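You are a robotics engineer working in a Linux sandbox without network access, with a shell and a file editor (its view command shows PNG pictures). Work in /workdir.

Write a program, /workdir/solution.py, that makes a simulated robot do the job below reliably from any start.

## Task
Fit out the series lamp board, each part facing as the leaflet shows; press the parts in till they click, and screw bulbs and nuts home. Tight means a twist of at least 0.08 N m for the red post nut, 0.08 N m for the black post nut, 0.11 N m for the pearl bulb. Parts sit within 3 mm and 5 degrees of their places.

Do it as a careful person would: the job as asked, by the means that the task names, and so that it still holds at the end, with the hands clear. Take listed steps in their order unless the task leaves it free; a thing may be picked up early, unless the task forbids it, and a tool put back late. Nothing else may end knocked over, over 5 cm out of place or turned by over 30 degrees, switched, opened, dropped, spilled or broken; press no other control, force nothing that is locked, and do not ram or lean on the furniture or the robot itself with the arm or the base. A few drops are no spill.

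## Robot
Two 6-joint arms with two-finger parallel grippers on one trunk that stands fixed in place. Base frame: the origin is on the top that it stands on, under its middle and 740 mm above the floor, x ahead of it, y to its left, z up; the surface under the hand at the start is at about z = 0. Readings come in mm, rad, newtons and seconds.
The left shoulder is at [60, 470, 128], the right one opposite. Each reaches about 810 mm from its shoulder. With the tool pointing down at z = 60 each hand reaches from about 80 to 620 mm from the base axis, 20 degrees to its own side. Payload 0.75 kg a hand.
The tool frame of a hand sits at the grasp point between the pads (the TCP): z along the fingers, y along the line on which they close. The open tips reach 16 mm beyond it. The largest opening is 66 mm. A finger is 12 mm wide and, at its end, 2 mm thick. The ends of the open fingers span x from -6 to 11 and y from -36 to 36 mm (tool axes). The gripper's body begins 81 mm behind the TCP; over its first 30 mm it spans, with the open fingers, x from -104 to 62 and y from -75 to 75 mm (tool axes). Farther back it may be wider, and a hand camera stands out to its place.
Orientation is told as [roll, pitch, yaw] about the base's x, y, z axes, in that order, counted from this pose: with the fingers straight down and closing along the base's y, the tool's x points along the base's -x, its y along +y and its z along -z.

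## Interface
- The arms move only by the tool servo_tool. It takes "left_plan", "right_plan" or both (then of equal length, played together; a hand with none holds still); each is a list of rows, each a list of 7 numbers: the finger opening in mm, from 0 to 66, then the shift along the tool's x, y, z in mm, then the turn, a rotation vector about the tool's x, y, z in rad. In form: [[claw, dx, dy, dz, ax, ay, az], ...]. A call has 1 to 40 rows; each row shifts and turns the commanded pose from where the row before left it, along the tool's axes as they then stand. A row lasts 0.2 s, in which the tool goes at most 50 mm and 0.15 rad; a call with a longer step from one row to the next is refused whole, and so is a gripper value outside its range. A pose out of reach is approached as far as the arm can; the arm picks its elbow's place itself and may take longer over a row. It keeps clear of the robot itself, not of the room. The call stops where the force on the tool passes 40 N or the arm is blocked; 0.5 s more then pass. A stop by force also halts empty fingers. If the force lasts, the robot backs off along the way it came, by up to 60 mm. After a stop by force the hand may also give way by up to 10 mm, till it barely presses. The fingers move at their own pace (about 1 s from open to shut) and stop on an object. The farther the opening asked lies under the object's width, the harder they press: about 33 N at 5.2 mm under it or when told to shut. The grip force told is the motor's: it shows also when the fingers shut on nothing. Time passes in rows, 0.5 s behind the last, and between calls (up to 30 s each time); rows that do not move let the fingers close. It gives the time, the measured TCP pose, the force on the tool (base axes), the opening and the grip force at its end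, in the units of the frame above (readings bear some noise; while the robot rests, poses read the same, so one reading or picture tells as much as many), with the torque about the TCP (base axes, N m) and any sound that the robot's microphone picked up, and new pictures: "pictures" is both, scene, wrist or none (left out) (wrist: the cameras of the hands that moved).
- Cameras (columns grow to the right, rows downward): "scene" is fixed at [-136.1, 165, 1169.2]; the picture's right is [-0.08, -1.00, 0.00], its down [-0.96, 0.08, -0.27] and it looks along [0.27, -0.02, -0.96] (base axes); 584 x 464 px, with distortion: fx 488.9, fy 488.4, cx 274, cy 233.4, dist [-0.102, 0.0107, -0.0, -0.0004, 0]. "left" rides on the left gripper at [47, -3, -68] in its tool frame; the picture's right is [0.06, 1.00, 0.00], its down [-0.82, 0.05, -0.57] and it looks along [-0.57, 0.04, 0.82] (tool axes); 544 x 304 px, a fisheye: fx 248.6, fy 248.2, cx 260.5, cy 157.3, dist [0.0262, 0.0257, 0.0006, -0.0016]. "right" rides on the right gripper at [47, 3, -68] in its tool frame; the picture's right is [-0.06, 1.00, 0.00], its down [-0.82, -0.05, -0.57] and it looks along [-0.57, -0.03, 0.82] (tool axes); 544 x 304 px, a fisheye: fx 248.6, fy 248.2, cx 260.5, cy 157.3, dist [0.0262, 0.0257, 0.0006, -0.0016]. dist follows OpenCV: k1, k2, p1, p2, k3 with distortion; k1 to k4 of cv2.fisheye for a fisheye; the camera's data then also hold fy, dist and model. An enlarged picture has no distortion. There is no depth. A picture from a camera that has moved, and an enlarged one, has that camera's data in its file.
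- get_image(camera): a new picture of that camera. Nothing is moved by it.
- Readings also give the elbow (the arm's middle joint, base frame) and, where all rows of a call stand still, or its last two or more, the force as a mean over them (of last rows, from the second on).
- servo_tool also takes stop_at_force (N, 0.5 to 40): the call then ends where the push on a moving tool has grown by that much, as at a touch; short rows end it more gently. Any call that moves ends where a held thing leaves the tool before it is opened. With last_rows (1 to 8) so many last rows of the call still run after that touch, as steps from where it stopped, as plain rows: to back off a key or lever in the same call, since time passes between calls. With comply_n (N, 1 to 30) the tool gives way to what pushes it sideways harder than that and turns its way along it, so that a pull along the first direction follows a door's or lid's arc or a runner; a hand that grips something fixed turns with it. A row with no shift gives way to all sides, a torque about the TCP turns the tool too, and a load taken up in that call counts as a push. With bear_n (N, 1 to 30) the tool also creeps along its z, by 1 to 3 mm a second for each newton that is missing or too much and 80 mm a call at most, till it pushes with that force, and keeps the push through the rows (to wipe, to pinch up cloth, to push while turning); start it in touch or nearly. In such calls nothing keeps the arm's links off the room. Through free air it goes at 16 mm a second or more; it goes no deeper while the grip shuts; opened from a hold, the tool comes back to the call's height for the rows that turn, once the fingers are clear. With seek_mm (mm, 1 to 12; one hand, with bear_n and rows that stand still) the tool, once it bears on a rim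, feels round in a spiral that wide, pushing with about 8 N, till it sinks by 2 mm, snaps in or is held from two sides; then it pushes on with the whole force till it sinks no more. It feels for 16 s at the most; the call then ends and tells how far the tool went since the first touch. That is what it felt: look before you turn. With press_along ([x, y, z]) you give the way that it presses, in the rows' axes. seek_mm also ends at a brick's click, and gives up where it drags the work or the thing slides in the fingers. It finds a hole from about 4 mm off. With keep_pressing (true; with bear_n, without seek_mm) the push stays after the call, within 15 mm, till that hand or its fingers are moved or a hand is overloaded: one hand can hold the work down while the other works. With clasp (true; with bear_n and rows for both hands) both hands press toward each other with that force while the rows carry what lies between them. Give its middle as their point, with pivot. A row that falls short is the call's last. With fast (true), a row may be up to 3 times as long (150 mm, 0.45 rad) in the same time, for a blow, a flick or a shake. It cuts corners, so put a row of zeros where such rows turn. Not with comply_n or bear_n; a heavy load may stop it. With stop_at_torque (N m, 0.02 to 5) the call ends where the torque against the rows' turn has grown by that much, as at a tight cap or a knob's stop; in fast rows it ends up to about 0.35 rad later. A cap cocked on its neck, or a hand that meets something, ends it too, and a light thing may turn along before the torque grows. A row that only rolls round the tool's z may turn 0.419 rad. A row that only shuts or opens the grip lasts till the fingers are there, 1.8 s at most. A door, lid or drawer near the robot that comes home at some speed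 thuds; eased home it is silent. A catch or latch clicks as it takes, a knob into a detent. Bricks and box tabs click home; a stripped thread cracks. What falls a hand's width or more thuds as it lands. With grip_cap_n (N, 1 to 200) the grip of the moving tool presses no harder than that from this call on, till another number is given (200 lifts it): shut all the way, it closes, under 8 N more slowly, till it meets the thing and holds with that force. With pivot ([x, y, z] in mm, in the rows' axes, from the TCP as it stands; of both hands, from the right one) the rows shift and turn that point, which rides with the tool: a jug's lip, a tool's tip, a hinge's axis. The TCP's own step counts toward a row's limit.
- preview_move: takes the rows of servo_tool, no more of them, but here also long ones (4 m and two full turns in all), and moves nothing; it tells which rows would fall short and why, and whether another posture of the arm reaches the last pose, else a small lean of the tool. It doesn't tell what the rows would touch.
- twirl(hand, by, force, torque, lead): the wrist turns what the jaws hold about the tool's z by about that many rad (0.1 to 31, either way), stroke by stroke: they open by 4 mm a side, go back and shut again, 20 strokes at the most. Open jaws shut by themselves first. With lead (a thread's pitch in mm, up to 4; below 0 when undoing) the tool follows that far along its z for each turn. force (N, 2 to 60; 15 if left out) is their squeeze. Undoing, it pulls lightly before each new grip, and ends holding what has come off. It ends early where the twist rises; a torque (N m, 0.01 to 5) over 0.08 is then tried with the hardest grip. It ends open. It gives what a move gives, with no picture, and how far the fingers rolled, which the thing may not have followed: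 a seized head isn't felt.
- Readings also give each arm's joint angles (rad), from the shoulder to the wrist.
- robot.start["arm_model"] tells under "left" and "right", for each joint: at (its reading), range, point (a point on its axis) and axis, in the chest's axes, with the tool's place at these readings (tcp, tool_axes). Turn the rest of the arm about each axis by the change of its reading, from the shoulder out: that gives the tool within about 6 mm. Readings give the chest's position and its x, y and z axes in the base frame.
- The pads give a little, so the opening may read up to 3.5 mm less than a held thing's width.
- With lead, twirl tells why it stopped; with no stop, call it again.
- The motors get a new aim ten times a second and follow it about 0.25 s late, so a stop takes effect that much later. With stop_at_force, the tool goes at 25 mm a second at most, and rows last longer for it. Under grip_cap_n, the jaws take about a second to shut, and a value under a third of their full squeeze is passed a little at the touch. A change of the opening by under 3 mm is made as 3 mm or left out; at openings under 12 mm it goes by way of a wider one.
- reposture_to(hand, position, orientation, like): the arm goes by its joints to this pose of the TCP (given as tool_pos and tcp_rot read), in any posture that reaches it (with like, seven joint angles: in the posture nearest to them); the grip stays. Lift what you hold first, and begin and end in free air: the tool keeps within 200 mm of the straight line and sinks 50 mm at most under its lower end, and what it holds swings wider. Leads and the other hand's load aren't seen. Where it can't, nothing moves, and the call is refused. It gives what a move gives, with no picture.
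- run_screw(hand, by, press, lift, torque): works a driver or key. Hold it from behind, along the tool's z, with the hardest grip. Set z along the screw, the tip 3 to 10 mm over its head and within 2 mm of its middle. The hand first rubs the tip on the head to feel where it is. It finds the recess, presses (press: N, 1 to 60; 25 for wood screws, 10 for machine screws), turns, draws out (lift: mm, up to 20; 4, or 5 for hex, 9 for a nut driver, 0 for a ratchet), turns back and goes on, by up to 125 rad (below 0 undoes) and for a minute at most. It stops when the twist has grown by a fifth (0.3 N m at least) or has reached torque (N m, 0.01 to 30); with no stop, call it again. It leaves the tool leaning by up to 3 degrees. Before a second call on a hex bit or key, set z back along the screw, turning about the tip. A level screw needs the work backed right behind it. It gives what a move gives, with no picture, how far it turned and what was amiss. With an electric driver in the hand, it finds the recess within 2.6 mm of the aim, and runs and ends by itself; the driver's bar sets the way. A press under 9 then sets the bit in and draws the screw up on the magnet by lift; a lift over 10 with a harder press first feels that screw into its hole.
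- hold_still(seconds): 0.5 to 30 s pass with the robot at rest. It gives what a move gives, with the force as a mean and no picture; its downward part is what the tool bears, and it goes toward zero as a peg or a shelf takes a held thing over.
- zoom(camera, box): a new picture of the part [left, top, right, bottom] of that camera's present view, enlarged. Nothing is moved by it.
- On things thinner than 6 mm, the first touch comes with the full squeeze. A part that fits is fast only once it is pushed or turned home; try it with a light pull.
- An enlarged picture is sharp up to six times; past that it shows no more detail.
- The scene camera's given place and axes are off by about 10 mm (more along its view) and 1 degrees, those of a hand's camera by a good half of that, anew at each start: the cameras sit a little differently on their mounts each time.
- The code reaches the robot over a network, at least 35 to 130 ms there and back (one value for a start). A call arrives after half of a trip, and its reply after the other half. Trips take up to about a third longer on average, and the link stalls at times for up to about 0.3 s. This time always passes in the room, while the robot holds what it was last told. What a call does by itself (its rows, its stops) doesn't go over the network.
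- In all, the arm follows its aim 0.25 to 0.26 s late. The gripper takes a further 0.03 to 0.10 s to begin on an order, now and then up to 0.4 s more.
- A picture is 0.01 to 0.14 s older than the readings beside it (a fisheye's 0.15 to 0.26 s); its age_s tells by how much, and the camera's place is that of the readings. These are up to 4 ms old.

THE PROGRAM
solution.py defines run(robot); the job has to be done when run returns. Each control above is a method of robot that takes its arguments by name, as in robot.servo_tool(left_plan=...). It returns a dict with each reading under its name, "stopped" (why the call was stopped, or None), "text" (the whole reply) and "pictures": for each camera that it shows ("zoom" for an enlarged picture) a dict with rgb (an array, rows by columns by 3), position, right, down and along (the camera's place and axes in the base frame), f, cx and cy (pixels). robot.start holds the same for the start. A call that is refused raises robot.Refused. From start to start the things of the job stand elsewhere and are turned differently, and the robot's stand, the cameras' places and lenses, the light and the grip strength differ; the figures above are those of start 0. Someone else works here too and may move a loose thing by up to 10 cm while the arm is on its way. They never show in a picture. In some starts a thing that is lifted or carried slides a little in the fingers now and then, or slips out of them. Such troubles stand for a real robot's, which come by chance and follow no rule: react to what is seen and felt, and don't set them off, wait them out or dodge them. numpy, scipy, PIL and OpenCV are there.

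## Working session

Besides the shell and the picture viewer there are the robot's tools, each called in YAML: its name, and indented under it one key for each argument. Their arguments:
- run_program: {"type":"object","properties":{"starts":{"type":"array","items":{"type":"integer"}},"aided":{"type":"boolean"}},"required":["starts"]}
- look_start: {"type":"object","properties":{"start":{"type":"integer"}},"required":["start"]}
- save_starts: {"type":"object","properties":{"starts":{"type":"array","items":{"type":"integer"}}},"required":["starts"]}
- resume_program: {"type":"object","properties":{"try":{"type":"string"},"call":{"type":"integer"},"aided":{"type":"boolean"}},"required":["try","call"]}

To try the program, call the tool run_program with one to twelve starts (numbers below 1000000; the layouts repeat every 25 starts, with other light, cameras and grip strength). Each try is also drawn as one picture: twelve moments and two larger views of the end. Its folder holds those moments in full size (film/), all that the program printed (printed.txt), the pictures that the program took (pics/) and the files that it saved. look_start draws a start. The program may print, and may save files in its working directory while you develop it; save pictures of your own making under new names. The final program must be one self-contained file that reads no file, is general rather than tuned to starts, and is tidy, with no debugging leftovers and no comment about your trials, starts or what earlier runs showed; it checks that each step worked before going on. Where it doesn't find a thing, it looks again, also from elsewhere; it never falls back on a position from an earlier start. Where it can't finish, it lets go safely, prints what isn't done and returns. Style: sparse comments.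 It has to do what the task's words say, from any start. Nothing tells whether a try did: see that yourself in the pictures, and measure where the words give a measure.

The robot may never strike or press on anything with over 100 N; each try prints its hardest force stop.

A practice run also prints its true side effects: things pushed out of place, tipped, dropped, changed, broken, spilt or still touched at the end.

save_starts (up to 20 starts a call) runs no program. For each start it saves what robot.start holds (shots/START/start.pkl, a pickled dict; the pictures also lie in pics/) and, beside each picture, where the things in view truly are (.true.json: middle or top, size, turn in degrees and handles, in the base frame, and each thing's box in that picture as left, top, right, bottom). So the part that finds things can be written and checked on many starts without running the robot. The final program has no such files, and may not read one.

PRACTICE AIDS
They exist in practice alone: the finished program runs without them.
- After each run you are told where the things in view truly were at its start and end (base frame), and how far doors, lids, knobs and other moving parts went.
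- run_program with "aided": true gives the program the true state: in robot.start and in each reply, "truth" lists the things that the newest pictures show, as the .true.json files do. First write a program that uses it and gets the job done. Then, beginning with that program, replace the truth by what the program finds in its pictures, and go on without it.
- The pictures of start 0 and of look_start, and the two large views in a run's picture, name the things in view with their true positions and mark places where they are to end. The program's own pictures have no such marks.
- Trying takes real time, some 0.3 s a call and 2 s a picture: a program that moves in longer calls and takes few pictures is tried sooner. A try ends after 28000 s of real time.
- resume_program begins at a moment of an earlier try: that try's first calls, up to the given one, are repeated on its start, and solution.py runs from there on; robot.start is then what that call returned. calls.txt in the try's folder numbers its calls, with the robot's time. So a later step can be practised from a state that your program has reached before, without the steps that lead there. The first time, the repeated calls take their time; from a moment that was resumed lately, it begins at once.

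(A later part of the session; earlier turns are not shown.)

```bash
cd /workdir && cat src/a_head.py src/b_shapes.py src/c_view.py
```

```text
"""Fits out the series lamp board, guided by edge models of its parts in the camera pictures."""
import cv2
import numpy as np
from scipy import ndimage
from scipy.optimize import least_squares
from scipy.spatial.transform import Rotation

# Lengths are in mm, angles in rad, poses are 4 x 4 matrices.

UP = np.array([0.0, 0.0, 1.0])
DOWN_AXES = np.diag([-1.0, 1.0, -1.0])


def pose(p=(0, 0, 0), rot=None):
    T = np.eye(4)
    T[:3, 3] = p
    if rot is not None:
        T[:3, :3] = rot
    return T


def turn(w):
    return cv2.Rodrigues(np.asarray(w, float))[0]


def rotvec(rot):
    return Rotation.from_matrix(rot[:3, :3]).as_rotvec()


def flat(x, y, yaw=0.0, z=0.0):
    return pose((x, y, z), turn((0, 0, yaw)))


def shift(x=0.0, y=0.0, z=0.0):
    return pose((x, y, z))


def twist(v):
    return pose(v[:3], turn(v[3:6]))


def untwist(T):
    return np.r_[T[:3, 3], rotvec(T)]


def inv(T):
    return pose(-T[:3, :3].T @ T[:3, 3], T[:3, :3].T)


def apply(T, points):
    return np.asarray(points, float) @ T[:3, :3].T + T[:3, 3]


def unit(v):
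    return v / np.maximum(np.linalg.norm(v, axis=-1, keepdims=True), 1e-12)


def norm(v):
    return float(np.linalg.norm(v))


def wrap(a, period=2 * np.pi):
    return (a + period / 2) % period - period / 2


def yaw_of(T):
    return float(np.arctan2(T[1, 0], T[0, 0]))


def tilt_of(T):
    return float(np.arccos(np.clip(abs(T[2, 2]), 0, 1)))


# ---------------------------------------------------------------- shapes

COLOURS = {
    "table": (118, 118, 110), "wood": (128, 84, 56), "pit": (75, 48, 32), "white": (222, 218, 210),
    "cream": (225, 215, 180), "red": (205, 50, 35), "black": (42, 42, 42), "teal": (45, 108, 112),
    "brass": (170, 130, 35), "steel": (150, 150, 150), "bore": (15, 15, 15), "well": (130, 112, 70),
    "finger": (35, 34, 33),
}
MATERIAL = {name: i for i, name in enumerate(COLOURS)}
PALETTE = np.array(list(COLOURS.values()), float)


def rect(w, l, z, x=0.0, y=0.0):
    return np.array([[x + a * w / 2, y + b * l / 2, z] for a, b in ((1, 1), (-1, 1), (-1, -1), (1, -1))], float)


def ring(d, z, x=0.0, y=0.0, n=28):
    a = np.arange(n) * 2 * np.pi / n
    r = d / 2 * (1 + np.pi ** 2 / (3 * n * n))
    return np.c_[x + r * np.cos(a), y + r * np.sin(a), np.full(n, float(z))]


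class Solid:
    """A convex body lofted through rings of corners, lowest first; `lines` names the rings that show as edges."""

    def __init__(self, rings, material, lines=None, uprights=True):
        V = self.rings = np.array(rings, float)
        self.material, self.uprights = material, uprights
        self.lines = range(len(V)) if lines is None else lines
        nxt = np.roll(V, -1, 1)
        sides = unit(np.cross(nxt[1:] - V[:-1], V[1:] - nxt[:-1]))
        caps = unit(np.cross(V[[0, -1]], nxt[[0, -1]]).sum(1)) * [[-1], [1]]
        self.normals = np.r_[sides.reshape(-1, 3), caps]
        self.offsets = (self.normals * np.r_[V[:-1].reshape(-1, 3), V[[0, -1], 0]]).sum(1)
        self.centre = V.reshape(-1, 3).mean(0)
        self.radius = np.linalg.norm(V - self.centre, axis=2).max() + 0.01
        n = V.shape[1]
        faces = np.r_[np.tile(caps[0], (1, n, 1)), sides, np.tile(caps[1], (1, n, 1))]
        edges = [np.c_[V[k], nxt[k], faces[k], faces[k + 1]] for k in self.lines]
        if uprights:
            edges += [np.c_[V[k], V[k + 1], np.roll(sides[k], 1, 0), sides[k]] for k in range(len(V) - 1)]
        self.edges = np.concatenate(edges) if edges else np.zeros((0, 12))

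    def moved(self, T):
        return Solid(apply(T, self.rings), self.material, self.lines, self.uprights)


def box(w, l, z0, z1, material, x=0.0, y=0.0, **kw):
    return Solid([rect(w, l, z0, x, y), rect(w, l, z1, x, y)], material, **kw)


def drum(d, z0, z1, material, x=0.0, y=0.0, n=28, **kw):
    return Solid([ring(d, z0, x, y, n), ring(d, z1, x, y, n)], material, **kw)


def decal(corners, material):
    return Solid([corners - 0.05 * UP, corners + 0.03 * UP], material, lines=[1], uprights=False)


class Shape:
    """Convex solids with points strung along their edges."""

    def __init__(self, solids, spacing=1.0):
        self.solids = solids
        self.edges = np.concatenate([s.edges for s in solids])
        length = np.linalg.norm(self.edges[:, 3:6] - self.edges[:, :3], axis=1)
        count = np.where(length > 0.3, np.maximum(np.round(length / spacing), 1), 0).astype(int)
        self.edge = np.repeat(np.arange(len(count)), count)
        self.part = np.concatenate([(np.arange(c) + 0.5) / c for c in count if c])[:, None]
        e = self.edges[self.edge]
        self.points = e[:, :3] + self.part * (e[:, 3:6] - e[:, :3])
        self.tangents = unit(e[:, 3:6] - e[:, :3])
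        self.faces = e[:, 6:9], e[:, 9:12]
        self.smooth = (e[:, 6:9] * e[:, 9:12]).sum(1) > 0.93

    def cast(self, origin, rays):
        """Depth, material and normal where each ray first meets the shape."""
        depth = np.full(len(rays), np.inf)
        material = np.full(len(rays), -1)
        normal = np.zeros((len(rays), 3))
        for s in self.solids:
            c = s.centre - origin
            near = np.flatnonzero(c @ c - np.maximum(rays @ c, 0) ** 2 < s.radius ** 2)
            if not len(near):
                continue
            slope = rays[near] @ s.normals.T
            t = (s.offsets - s.normals @ origin) / np.where(np.abs(slope) < 1e-9, 1e-9, slope)
            enter = np.where(slope <= -1e-9, t, -np.inf)
            face = enter.argmax(1)
            t0 = enter[np.arange(len(near)), face]
            hit = (t0 < np.where(slope > -1e-9, t, np.inf).min(1)) & (t0 > 0) & (t0 < depth[near])
            k = near[hit]
            depth[k], material[k], normal[k] = t0[hit], MATERIAL[s.material], s.normals[face[hit]]
        return depth, material, normal


# ---------------------------------------------------------------- pictures and edge fitting

class View:
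    """A picture with its lens; points are given in the camera's own axes."""

    def __init__(self, pic):
        self.rgb = np.ascontiguousarray(pic["rgb"])
        self.image = cv2.GaussianBlur(self.rgb.astype(np.float32), (0, 0), 0.7)
        self.size = np.array(self.rgb.shape[1::-1])
        self.f = np.array([pic["f"], pic.get("fy", pic["f"])], float)
        self.c = np.array([pic["cx"], pic["cy"]], float)
        self.dist = np.array(pic.get("dist", np.zeros(5)), float)
        self.fisheye = pic.get("model") == "fisheye"
        u, _, vt = np.linalg.svd(np.array([pic["right"], pic["down"], pic["along"]], float).T)
        self.told = pose(pic["position"], u @ vt)

    def project(self, P):
        k = self.dist
        if self.fisheye:
            r = np.maximum(np.hypot(P[..., 0], P[..., 1]), 1e-9)
            a = np.arctan2(r, P[..., 2])
            b = a * a
            return P[..., :2] * (a * (1 + b * (k[0] + b * (k[1] + b * (k[2] + b * k[3])))) / r)[..., None] * self.f + self.c
        xy = P[..., :2] / np.maximum(P[..., 2:], 1e-3)
        if k.any():
            x, y = xy[..., 0], xy[..., 1]
            b = np.minimum(x * x + y * y, 1.5)
            g = 1 + b * (k[0] + b * (k[1] + b * k[4]))
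            xy = np.stack([x * g + 2 * k[2] * x * y + k[3] * (b + 2 * x * x),
                           y * g + k[2] * (b + 2 * y * y) + 2 * k[3] * x * y], -1)
        return xy * self.f + self.c

    def rays(self, uv):
        K = np.array([[self.f[0], 0, self.c[0]], [0, self.f[1], self.c[1]], [0, 0, 1]])
        uv = np.asarray(uv, float).reshape(-1, 1, 2)
        if self.fisheye:
            xy = cv2.fisheye.undistortPoints(uv, K, self.dist[:4])
        else:
            xy = cv2.undistortPoints(uv, K, self.dist)
        return unit(np.c_[xy[:, 0], np.ones(len(uv))])

    def inside(self, uv, margin=3):
        return ((uv > margin) & (uv < self.size - 1 - margin)).all(-1)

    def sample(self, uv):
        uv = uv.astype(np.float32)
        return cv2.remap(self.image, uv[..., 0], uv[..., 1], cv2.INTER_LINEAR, borderMode=cv2.BORDER_REPLICATE)


class Outline:
    """The edge points of a shape that a view should show, with the change of colour across each."""

    def __init__(self, view, shape, T, others=(), ground="table", limit=900):
        eye = inv(T)[:3, 3]
        sight = shape.points - eye
        a, b = ((sight * n).sum(1) < 0 for n in shape.faces)
        P = apply(T, shape.points)
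        k = np.flatnonzero(np.where(shape.smooth, a != b, a | b) & (P[:, 2] > 10) & view.inside(view.project(P)))
        if len(k) > 2 * limit:
            k = k[np.linspace(0, len(k) - 1, 2 * limit).astype(int)]
        span = np.linalg.norm(sight[k], axis=1)
        across = np.cross(sight[k] / span[:, None], shape.tangents[k])
        step = unit(across) * np.maximum(0.2, 1.2 * span / view.f[0])[:, None]
        rays = unit(np.r_[sight[k] + step, sight[k] - step])
        depth, material, normal = shape.cast(eye, rays)
        own = np.isfinite(depth)
        hidden = np.zeros(len(rays), bool)
        for other, To in others:
            rel = inv(To) @ T
            d, m, _ = other.cast(apply(rel, eye), rays @ rel[:3, :3].T)
            front = d < depth
            hidden |= d < np.tile(span, 2) - 1.0
            depth[front], material[front], own[front] = d[front], m[front], False
        material[material < 0] = MATERIAL[ground]
        depth = np.minimum(depth, 1e5).reshape(2, -1)
        material, normal = material.reshape(2, -1), normal.reshape(2, -1, 3)
        slack = 1.0 + 4 * np.linalg.norm(step, axis=1)
        seen = (depth.max(0) > span - slack) & (depth.min(0) > span - 3 * slack) & own.reshape(2, -1).any(0)
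        seen &= ~hidden.reshape(2, -1).any(0) & (np.linalg.norm(across, axis=1) > 0.3)
        crease = (normal[0] * normal[1]).sum(1) < 0.85
        seen &= (material[0] != material[1]) | crease | (np.abs(depth[0] - depth[1]) > 2 * slack)
        self.index = k[seen]
        self.points, self.step = shape.points[self.index], step[seen]
        self.tangents = shape.tangents[self.index]
        change = (PALETTE[material[0]] - PALETTE[material[1]])[seen]
        self.contrast = np.linalg.norm(change, axis=1)
        self.change = unit(change)

    def __len__(self):
        return len(self.index)

    def search(self, view, T, reach):
        """Looks across each edge point for the few likeliest edges within `reach` pixels."""
        self.uv = view.project(apply(T, self.points))
        along = unit(view.project(apply(T, self.points + 0.1 * self.tangents)) - self.uv)
        normal = along[:, ::-1] * [1, -1]
        side = ((view.project(apply(T, self.points + self.step)) - self.uv) * normal).sum(1)
        self.normal = normal * np.where(side < 0, -1, 1)[:, None]
        s = np.arange(-int(reach) - 2, int(reach) + 3, dtype=float)
        line = self.uv[:, None] + s[:, None] * self.normal[:, None]
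        profile = sum(view.sample(line + t * along[:, None]) for t in (-1.5, 0, 1.5)) / 3
        level = (profile[:, 2:] + profile[:, :-2]).mean(2, keepdims=True) / 2
        grad = (profile[:, 2:] - profile[:, :-2]) / 2 * np.sqrt(140 / (level + 20))
        size = np.linalg.norm(grad, axis=2)
        agree = (grad * self.change[:, None]).sum(2)
        power = np.where(self.contrast[:, None] > 45, np.maximum(agree, 0.1 * size), size)
        power *= view.inside(line[:, 1:-1], 1)
        lo, mid, hi = power[:, :-2], power[:, 1:-1], power[:, 2:]
        peaks = np.where((mid > lo) & (mid >= hi), mid, 0)
        best = np.argsort(-peaks, 1)[:, :4]
        lo, mid, hi, peaks = (np.take_along_axis(v, best, 1) for v in (lo, mid, hi, peaks))
        self.offset = s[2:-2][best] + np.clip(0.5 * (lo - hi) / np.minimum(lo - 2 * mid + hi, -1e-6), -0.5, 0.5)
        knee = 4 + self.contrast[:, None] / 16
        self.strength = peaks ** 2 / (peaks ** 2 + knee ** 2)
        self.trust = np.where(self.contrast > 45, 1.0, 0.35)

    def misfit(self, moved, blur):
        """Soft match of the points, shifted by `moved` pixels: the offsets still to go and their weights."""
        r = self.offset - moved[:, None]
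        w = self.strength * np.exp(-0.5 * (r / blur) ** 2)
        total = w.sum(1)
        return (w * r).sum(1) / np.maximum(total, 1e-9), self.trust * total / (total + 0.25)

    def moved(self, view, T):
        return ((view.project(apply(T, self.points)) - self.uv) * self.normal).sum(1)

    def support(self, view, T, blur=1.2):
        r = self.offset - self.moved(view, T)[:, None]
        return (self.strength * np.exp(-0.5 * (r / blur) ** 2)).max(1)


class Fit:
    def __init__(self, T, score=0.0, count=0, info=None):
        self.T, self.score, self.count = T, score, count
        self.info = np.zeros((6, 6)) if info is None else info


def fit_pose(view, shape, T, spread, reach, prior=None, others=(), ground="table", about=(0, 0, 0)):
    """Draws a shape's pose in the camera's axes onto the edges of the picture.

    `spread` tells how far it may lie from `prior` along and about the shape's own axes, through the point `about`.
    """
    C = pose(about)
    Ci = inv(C)
    prior = T if prior is None else prior
    stiff = np.diag(1 / np.square(spread))
    steps = np.array([0.05] * 3 + [0.001] * 3)
    reach, last = max(reach, 3.0), False
    while True:
        line = Outline(view, shape, T, others, ground)
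        if len(line) < 12:
            return Fit(T)
        line.search(view, T, reach)
        J = np.stack([line.moved(view, T @ C @ twist(d) @ Ci) for d in np.diag(steps)], 1) / steps
        away = untwist(Ci @ inv(prior) @ T @ C)
        x = np.zeros(6)
        for blur in np.geomspace(reach / 2, max(reach / 6, 0.8), 8):
            r, w = line.misfit(J @ x, blur)
            # Neighbouring points share their errors, so they count as fewer.
            w = w / (max(blur, 1.0) ** 2 * max(1.0, len(line) / 150))
            info = (J.T * w) @ J
            x = x + np.linalg.solve(info + stiff, J.T @ (w * r) - stiff @ (away + x))
        T = T @ C @ twist(x) @ Ci
        if last:
            score = (line.support(view, T) * line.trust).sum() / line.trust.sum()
            return Fit(T, float(score), len(line), info)
        last = reach <= 3.0
        reach = max(3.0, reach * 0.5)


def likely_shifts(view, line, T, reach, count=3):
    """The shifts of an outline over the picture, up to `reach` pixels, at which it lies best on edges."""
    k = max(1, int(round(reach / 24)))
    small = cv2.resize(view.image, None, fx=1 / k, fy=1 / k, interpolation=cv2.INTER_AREA)
    small = cv2.GaussianBlur(small, (0, 0), 0.9)
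    gain = np.sqrt(140 / (small.mean(2, keepdims=True) + 20))
    n = int(reach / k) + 1
    gy, gx = (np.pad(g * gain, ((n + 1, n + 1), (n + 1, n + 1), (0, 0))) for g in np.gradient(small, axis=(0, 1)))
    line.search(view, T, 3)
    total = np.zeros((2 * n + 1, 2 * n + 1))
    for i in np.unique(np.linspace(0, len(line) - 1, 300).astype(int)):
        u, v = np.round((line.uv[i] + 0.5) / k - 0.5).astype(int) + 1
        window = np.s_[v:v + 2 * n + 1, u:u + 2 * n + 1]
        g = gx[window] * line.normal[i, 0] + gy[window] * line.normal[i, 1]
        power = np.maximum(g @ line.change[i], 0) if line.contrast[i] > 45 else np.linalg.norm(g, axis=2)
        total += line.trust[i] * power ** 2 / (power ** 2 + (4 + line.contrast[i] / 16) ** 2)
    v, u = np.nonzero(total == ndimage.maximum_filter(total, 5))
    best = np.argsort(-total[v, u])[:count]
    return [np.array([u[i] - n, v[i] - n], float) * k for i in best if total[v[i], u[i]] > 0.6 * total.max()], k


def find_pose(view, shape, T, spread, reach, others=(), ground="table", about=(0, 0, 0), count=3):
    """Like fit_pose, from a guess that may be `reach` pixels off."""
    line = Outline(view, shape, T, others, ground)
    if len(line) < 12:
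        return Fit(T)
    shifts, grain = likely_shifts(view, line, T, reach, count)
    C = pose(about)
    steps = np.array([0.05] * 3 + [0.001] * 3)
    points = line.points[::max(1, len(line) // 60)]
    uv = view.project(apply(T, points))
    J = np.stack([(view.project(apply(T @ C @ twist(d) @ inv(C), points)) - uv).ravel() for d in np.diag(steps)], 1)
    J = J / steps * spread
    best = Fit(T)
    for d in shifts:
        x = np.linalg.solve(J.T @ J + np.eye(6) * len(points) * (0.1 * reach) ** 2 / 4, J.T @ np.tile(d, len(points)))
        fit = fit_pose(view, shape, T @ C @ twist(x * spread) @ inv(C), spread, max(5.0 * grain, 0.3 * reach), T,
                       others, ground, about)
        if fit.score > best.score:
            best = fit
        if best.score > 0.7:
            break
    return best
```

```bash
cd /workdir && cat src/d_models.py src/e_kin.py src/f_calib.py src/g_arm.py
```

```text
# ---------------------------------------------------------------- the board, its parts and the fingers

TOP = 48.0


def board_solids():
    S = [box(360, 200, 0, TOP, "wood", lines=[1], uprights=False), decal(rect(110.2, 40.2, TOP, 110, -62), "cream")]
    S += [decal(rect(19.6, 34.6, TOP, x, -62), "pit") for x in (-135, -107, -79, -51)]
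    S += [decal(rect(41.6, 34.6, TOP, -12, -62), "pit"), decal(ring(42.5, TOP, 68, 63), "pit"),
          decal(rect(38.6, 38.6, TOP, 138, 63), "pit")]
    for x in (-140, -70, 0):
        S += [drum(52, TOP, 55.6, "cream", x, 63), drum(38, 55.6, 76, "cream", x, 63, lines=[1]),
              decal(ring(26.6, 76, x, 63), "well")]
    for x in (-135, -60):
        S += [box(53.7, 25.7, TOP, 59.7, "white", x, 4), decal(rect(34.6, 12.6, 59.7, x, 4), "pit")]
    S += [drum(5, TOP, 58, "steel", 20, 4, 12, lines=[], uprights=False)]
    S += [decal(ring(2.4, TOP, 20 + 19 * np.sin(a), 4 + 19 * np.cos(a), 10), "white") for a in 0.698 * np.arange(4)]
    for x, colour in ((85, "red"), (140, "black")):
        stud = [ring(d, z, x, 4, 12) for d, z in ((6, 53), (6, 63), (4, 65))]
        S += [drum(21, TOP, 53, colour, x, 4), Solid(stud, "brass", lines=[0, 2])]
    return S


def module_solids(extra=0.0):
    body = [rect(22 + extra, 39.9, 12.5), rect(22 + extra, 39.9, 21.9), rect(19.5 + extra, 37.7, 24)]
    return [box(19 + extra, 34, 0, 11, "black", lines=[], uprights=False), box(26 + extra, 46, 11, 12.5, "white"),
            Solid(body, "white")]


def switch_solids():
    def sloped(corners):
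        return corners + np.outer(26.05 + 0.113 * corners[:, 1], UP)

    return module_solids() + [Solid([rect(16, 31.4, 23), sloped(rect(16, 31.4, 0))], "white", lines=[1]),
                              Solid([sloped(rect(8, 3.7, z, 0, 11.65)) for z in (-0.1, 0.25)], "red", [1], False)]


def cover_solids():
    ends = [-92.0] + [x + s * 11.3 for x in (-67, -39, -11, 17) for s in (-1, 1)] + [33.7, 78.3, 92.0]
    S = [box(184, 8.7, 1.5, 9, "teal", 0, s * 24.65) for s in (1, -1)]
    S += [box(b - a, 40.6, 1.5, 9, "teal", (a + b) / 2) for a, b in zip(ends[::2], ends[1::2])]
    return S + [box(184, 4, 0, 1.5, "teal", 0, s * 27, lines=[0]) for s in (1, -1)]


def bulb_solids():
    globe = [ring(45 * np.cos(a), 52.5 + 22.5 * np.sin(a)) for a in np.radians(np.linspace(-42, 86, 11))]
    return [Solid([ring(23, 0), ring(26, 3), ring(26, 20)], "steel", lines=[0, 1]),
            Solid([ring(26, 20), ring(31.5, 38)], "white", lines=[0]), Solid(globe, "white", lines=range(1, 11))]


def nut_solids(colour):
    return [drum(16.6, 0, 17, colour), decal(ring(6.3, 17, n=16), "bore")]


def finger_solids(opening):
    sections = ((35.8, 17.3, -30, -0.7, 13.25), (10, 1.55, 16, 3, 0.68))
    return [Solid([rect(w, l, z, x, s * (opening / 2 + y)) for w, l, z, x, y in sections], "finger", lines=[1])
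            for s in (1, -1)]


BOARD = Shape(board_solids(), 2.0)
SHAPES = {name: Shape(solids, spacing) for name, solids, spacing in (
    ("switch", switch_solids(), 0.8),
    ("pilot", module_solids() + [box(16.8, 32.8, 24, 25.3, "red")], 0.8),
    ("socket", module_solids(22) + [decal(ring(d, 24, x, y, 16), "bore")
                                    for d, x, y in ((7.1, 0, 10.5), (5.4, 9.5, -9), (5.4, -9.5, -9))], 0.8),
    ("cover", cover_solids(), 1.5),
    ("voltmeter", [drum(42, 0, 11, "black", lines=[], uprights=False),
                   Solid([ring(50.4, 11), ring(50.4, 23.7), ring(48.3, 25)], "black"),
                   decal(ring(43.8, 25, n=40), "cream"), box(26, 7.8, 25, 25.8, "black", 0, -11.8)], 0.8),
    ("ammeter", [box(38, 38, 0, 11, "black", lines=[], uprights=False), box(47.6, 47.6, 11, 25, "black"),
                 decal(rect(43.5, 43.5, 25), "cream"), box(26, 7.8, 25, 25.8, "black", 0, -11.8)], 0.8),
    ("fuse", [box(34, 12, 0, 10, "brass", lines=[], uprights=False), box(45.6, 17.6, 10, 14.8, "white"),
              box(35.4, 13.5, 14.8, 28.8, "white")], 0.8),
    ("knob", [Solid([ring(26, 0), ring(26, 11.4), ring(23.2, 18)], "black"),
              decal(rect(2.3, 9.5, 18, 0, 6.8), "white")], 0.5),
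    ("red nut", nut_solids("red"), 0.4),
    ("black nut", nut_solids("black"), 0.4),
    ("bulb", bulb_solids(), 0.8),
)}


# ---------------------------------------------------------------- arm geometry

UPPER_ARM, FOREARM, HAND = np.array([60.0, 0.0, 300.0]), 300.0, 200.0
JOINT_RANGE = np.array([[-3.054, 3.054], [-1.815, 1.221], [0.035, 3.106], [-3.054, 3.054], [-1.832, 2.199], [-3.054, 3.054]])


class Chain:
    """The nominal kinematics of one arm."""

    def __init__(self, side):
        self.sign = 1.0 if side == "right" else -1.0
        self.shoulder = np.array([60.0, -470.0 * self.sign, 128.0])

    def frames(self, q):
        s = self.sign
        T, out = pose(self.shoulder), []
        links = ((0, 0, 0), (0, 0, 0), UPPER_ARM, (0, 0, FOREARM), (0, 0, 0), (0, 0, 0))
        for link, axis, a in zip(links, ((0, 0, s), (0, 1, 0), (0, 1, 0), (0, 0, s), (0, 1, 0), (0, 0, s)), q):
            T = T @ pose(link, turn(np.array(axis) * a))
            out.append(T)
        return out + [T @ shift(z=HAND)]

    def forward(self, q):
        return self.frames(q)[-1]

    def stretch(self, T):
        """The wrist's distance from the shoulder."""
        return norm(T[:3, 3] - HAND * T[:3, 2] - self.shoulder)

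    def inverse(self, T):
        """Joint angles with the elbow up; for a pose out of reach the arm is stretched toward it."""
        w = T[:3, 3] - HAND * T[:3, 2] - self.shoulder
        a, b = norm(UPPER_ARM), FOREARM
        d = np.clip(norm(w), 30, a + b - 1e-3)
        heading, lean = np.arctan2(w[1], w[0]), np.arctan2(np.hypot(w[0], w[1]), w[2])
        q2 = lean - np.arccos((a * a + d * d - b * b) / (2 * a * d)) - np.arctan2(UPPER_ARM[0], UPPER_ARM[2])
        fore = lean + np.arccos((b * b + d * d - a * a) / (2 * b * d))
        M = (turn((0, 0, heading)) @ turn((0, fore, 0))).T @ T[:3, :3]
        s = self.sign
        return np.array([s * heading, q2, fore - q2, s * np.arctan2(M[1, 2], M[0, 2]),
                         np.arccos(np.clip(M[2, 2], -1, 1)), s * np.arctan2(M[2, 1], -M[2, 0])])


def gravity_torques(frames):
    """Rough torques of the arm's weight about its second to fifth joints (N m)."""
    masses = ((1, (30, 0, 150), 1.0), (2, (0, 0, 150), 0.8), (4, (0, 0, 80), 0.8))
    torques = []
    for j, axis in ((1, 1), (2, 1), (3, 2), (4, 1)):
        lever = sum(m * (apply(frames[k], c) - frames[j][:3, 3]) for k, c, m in masses if k >= min(j, 4))
        torques.append(0.00981 * (lever[0] * frames[j][1, axis] - lever[1] * frames[j][0, axis]))
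    return np.array(torques)


class Calibration:
    """Where a hand and its camera truly are for a reading, learnt from sightings of the board and the fingers."""

    # joint offsets, camera mount, arm base, sag of four joints
    PRIOR = np.array([0.01, 0.03, 0.03, 0.04, 0.04, 0.04] + [5.0] * 3 + [0.008] * 3 + [3.0] * 3 + [0.005] * 3 + [0.002] * 4)

    def __init__(self, chain, mount):
        self.chain, self.told_mount = chain, mount
        self.x = np.zeros(len(self.PRIOR))
        self.sightings = []

    def mount(self, x=None):
        x = self.x if x is None else x
        return pose(self.told_mount[:3, 3] + x[6:9], turn(x[9:12]) @ self.told_mount[:3, :3])

    def tool(self, q, x=None):
        x = self.x if x is None else x
        bent = q + x[:6]
        bent[1:5] += x[18:] * gravity_torques(self.chain.frames(q))
        S = pose(self.chain.shoulder)
        return S @ twist(x[12:18]) @ inv(S) @ self.chain.forward(bent)

    def reading(self, T):
        """The pose to be read when the tool truly stands at T."""
        R = T
        for _ in range(4):
            q = self.chain.inverse(R)
            R = T @ inv(self.tool(q)) @ self.chain.forward(q)
        return R

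    def add(self, q, frame, fit, about, floor):
        """Notes a fitted thing that stands at `frame` in the room, or in the tool's axes if q is None."""
        C = pose(about)
        seen, known = fit.T @ C, inv(frame @ C)
        cov = np.linalg.inv(fit.info + np.diag([1e-4] * 3 + [1.0] * 3)) + np.diag(np.square(floor))
        white = np.linalg.cholesky(np.linalg.inv(cov)).T

        def error(x):
            camera = self.mount(x) if q is None else self.tool(q, x) @ self.mount(x)
            return white @ untwist(known @ camera @ seen)

        self.sightings.append([error, None])
        self.solve(len(self.sightings) < 10)

    def solve(self, afresh):
        for _ in range(3 if afresh else 1):
            H, b = np.eye(len(self.x)), -self.x / self.PRIOR
            for s in self.sightings:
                e = s[0](self.x)
                if afresh or s[1] is None:
                    s[1] = np.stack([s[0](self.x + 0.01 * d) - e for d in np.diag(self.PRIOR)], 1) * 100
                w = 1.0 if afresh else min(1.0, 4 / max(norm(e), 1e-6))
                H, b = H + w * s[1].T @ s[1], b - w * s[1].T @ e
            self.x = self.x + self.PRIOR * np.linalg.solve(H, b)


# ---------------------------------------------------------------- moving an arm

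def upright(p, yaw):
    """The tool pointing down at p; at yaw 0 its camera is on the robot's side."""
    return pose(p, turn((0, 0, yaw)) @ DOWN_AXES)


def between(A, B, t):
    return pose(A[:3, 3] + t * (B[:3, 3] - A[:3, 3]), A[:3, :3] @ turn(t * rotvec(inv(A) @ B)))


class Arm:
    """Poses given to an arm are true ones. It keeps track of how far each joint trails its command by friction."""

    def __init__(self, robot, side):
        self.robot, self.side, self.chain = robot, side, Chain(side)
        self.take(robot.start)
        self.lens = View(robot.start["pictures"][side])
        self.calibration = Calibration(self.chain, inv(self.read) @ self.lens.told)
        self.claw = 66.0
        self.slack = np.zeros(6)
        self.droop = 0.003

    def take(self, reply):
        self.reply = reply
        rot = Rotation.from_euler("xyz", reply[self.side + "_tcp_rot"]).as_matrix() @ DOWN_AXES
        self.read = pose(reply[self.side + "_tool_pos"], rot)
        self.q = self.chain.inverse(self.read)
        self.opening = reply[self.side + "_opening"]
        self.force = np.array(reply[self.side + "_force"], float)

    @property
    def tool(self):
        return self.calibration.tool(self.q)

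    @property
    def camera(self):
        return self.tool @ self.calibration.mount()

    def joints(self, T):
        return self.chain.inverse(self.calibration.reading(T))

    def band(self, q):
        """How far each joint trails a command that moves on."""
        load = abs(gravity_torques(self.chain.frames(q))[0])
        return np.array([0.003, 0.004 + 0.0017 * load, 0.006, 0.0028, 0.003, 0.003])

    def rows(self, commands):
        """The rows that lead through the commanded joint angles."""
        at, rows = self.chain.forward(self.q + self.slack), []
        for q in commands:
            goal = self.chain.forward(q)
            step = untwist(inv(at) @ goal)
            n = int(max(norm(step[:3]) / 48, norm(step[3:]) / 0.145)) + 1
            way = [between(at, goal, i / n) for i in range(n + 1)]
            rows += [[self.claw] + untwist(inv(a) @ b).tolist() for a, b in zip(way, way[1:])]
            at = goal
        return rows

    def call(self, rows, **options):
        self.take(self.robot.servo_tool(**{self.side + "_plan": rows}, **options))
        return self.reply

    def sag(self, q):
        return np.array([0, self.droop * gravity_torques(self.chain.frames(q))[0], 0, 0, 0, 0])

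    def follow(self, way, rest=1, takeup=1.0, **options):
        """Goes through the joint angles in `way`, taking up each joint's slack where it turns round."""
        start, at, slack, commands = self.q, self.q, self.slack, []
        for q in way:
            lead = np.clip((q - at) / 0.002, -1, 1)
            slack = slack + takeup * np.abs(lead) * (np.sign(lead) * self.band(q) - slack)
            commands.append(q + slack - self.sag(q) + self.sag(start))
            at = q
        rows = self.rows(commands) + [[self.claw, 0, 0, 0, 0, 0, 0]] * rest
        for i in range(0, len(rows), 40):
            if self.call(rows[i:i + 40], **options)["stopped"]:
                self.slack = np.zeros(6)
                return False
        moving = np.abs(self.q - start) > 0.008
        band = self.band(self.q)
        change = gravity_torques(self.chain.frames(at))[0] - gravity_torques(self.chain.frames(start))[0]
        dbg("      follow", self.side[0], len(rows), round(change, 1), (self.q - at) * 1000, (self.tool - self.calibration.tool(at))[:3, 3])
        self.slack = np.where(moving, slack, np.clip(slack + at - self.q, -band, band))
        return True

    def line(self, T, step=30.0):
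        start = self.tool
        d = untwist(inv(start) @ T)
        n = int(max(norm(d[:3]) / step, norm(d[3:]) / 0.12)) + 1
        return [self.joints(between(start, T, (i + 1) / n)) for i in range(n)]

    def move(self, T, step=30.0, **options):
        return self.follow(self.line(T, step), **options)

    def sweep(self, T):
        """The way across to T, with the last joint turning within its range."""
        start, goal = self.tool, self.joints(T)
        d = T[:3, 3] - start[:3, 3]
        spin = self.chain.sign * (goal[0] - goal[5] - self.q[0] + self.q[5])
        spin += wrap(yaw_of(T) - yaw_of(start) - spin)
        lean = rotvec(inv(start) @ flat(0, 0, -spin) @ T)
        n = int(max(norm(d) / 42, abs(spin) / 0.125)) + 2
        steps = np.cumsum(np.r_[0.5, np.ones(n - 2), 0.5]) / (n - 1)
        return [self.joints(pose(start[:3, 3] + t * d, turn((0, 0, t * spin)) @ start[:3, :3] @ turn(t * lean)))
                for t in steps]

    def settle(self, T, tolerance=0.6, height=1.0, tries=4, point=(0, 0, 0)):
        """Nudges the tool till its `point` is where it would be with the tool at T."""
        for k in range(tries + 1):
            tool = self.tool
            miss = apply(T, point) - apply(tool, point)
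            askew = norm(rotvec(inv(T) @ tool)) > 0.008
            if k == tries or (norm(miss[:2]) < tolerance and abs(miss[2]) < height and not askew):
                return miss
            self.follow([self.joints(T if askew else shift(*miss) @ tool)], takeup=0.6)

    def grip(self, opening, rest=1, **options):
        self.claw = float(np.clip(opening, 0, 66))
        return self.call([[self.claw, 0, 0, 0, 0, 0, 0]] * rest, **options)

    def look(self, points=None, margin=6):
        """A picture from the hand's camera, enlarged round the given points of the room."""
        if points is None:
            reply = self.robot.get_image(camera=self.side)
        else:
            uv = self.lens.project(apply(inv(self.camera), points))
            lo, hi = np.maximum(uv.min(0) - margin, 0), np.minimum(uv.max(0) + margin, self.lens.size)
            half = float(np.clip((hi - lo).max() / 2, 45, 150))
            middle = np.clip((lo + hi) / 2, half, self.lens.size - half)
            reply = self.robot.zoom(camera=self.side, box=[int(v) for v in np.r_[middle - half, middle + half]])
        view = View(next(iter(reply["pictures"].values())))
        self.q = self.chain.inverse(view.told @ inv(self.calibration.told_mount))
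        return view

    def fingers(self):
        return Shape(finger_solids(self.opening), 0.7), inv(self.calibration.mount())
```

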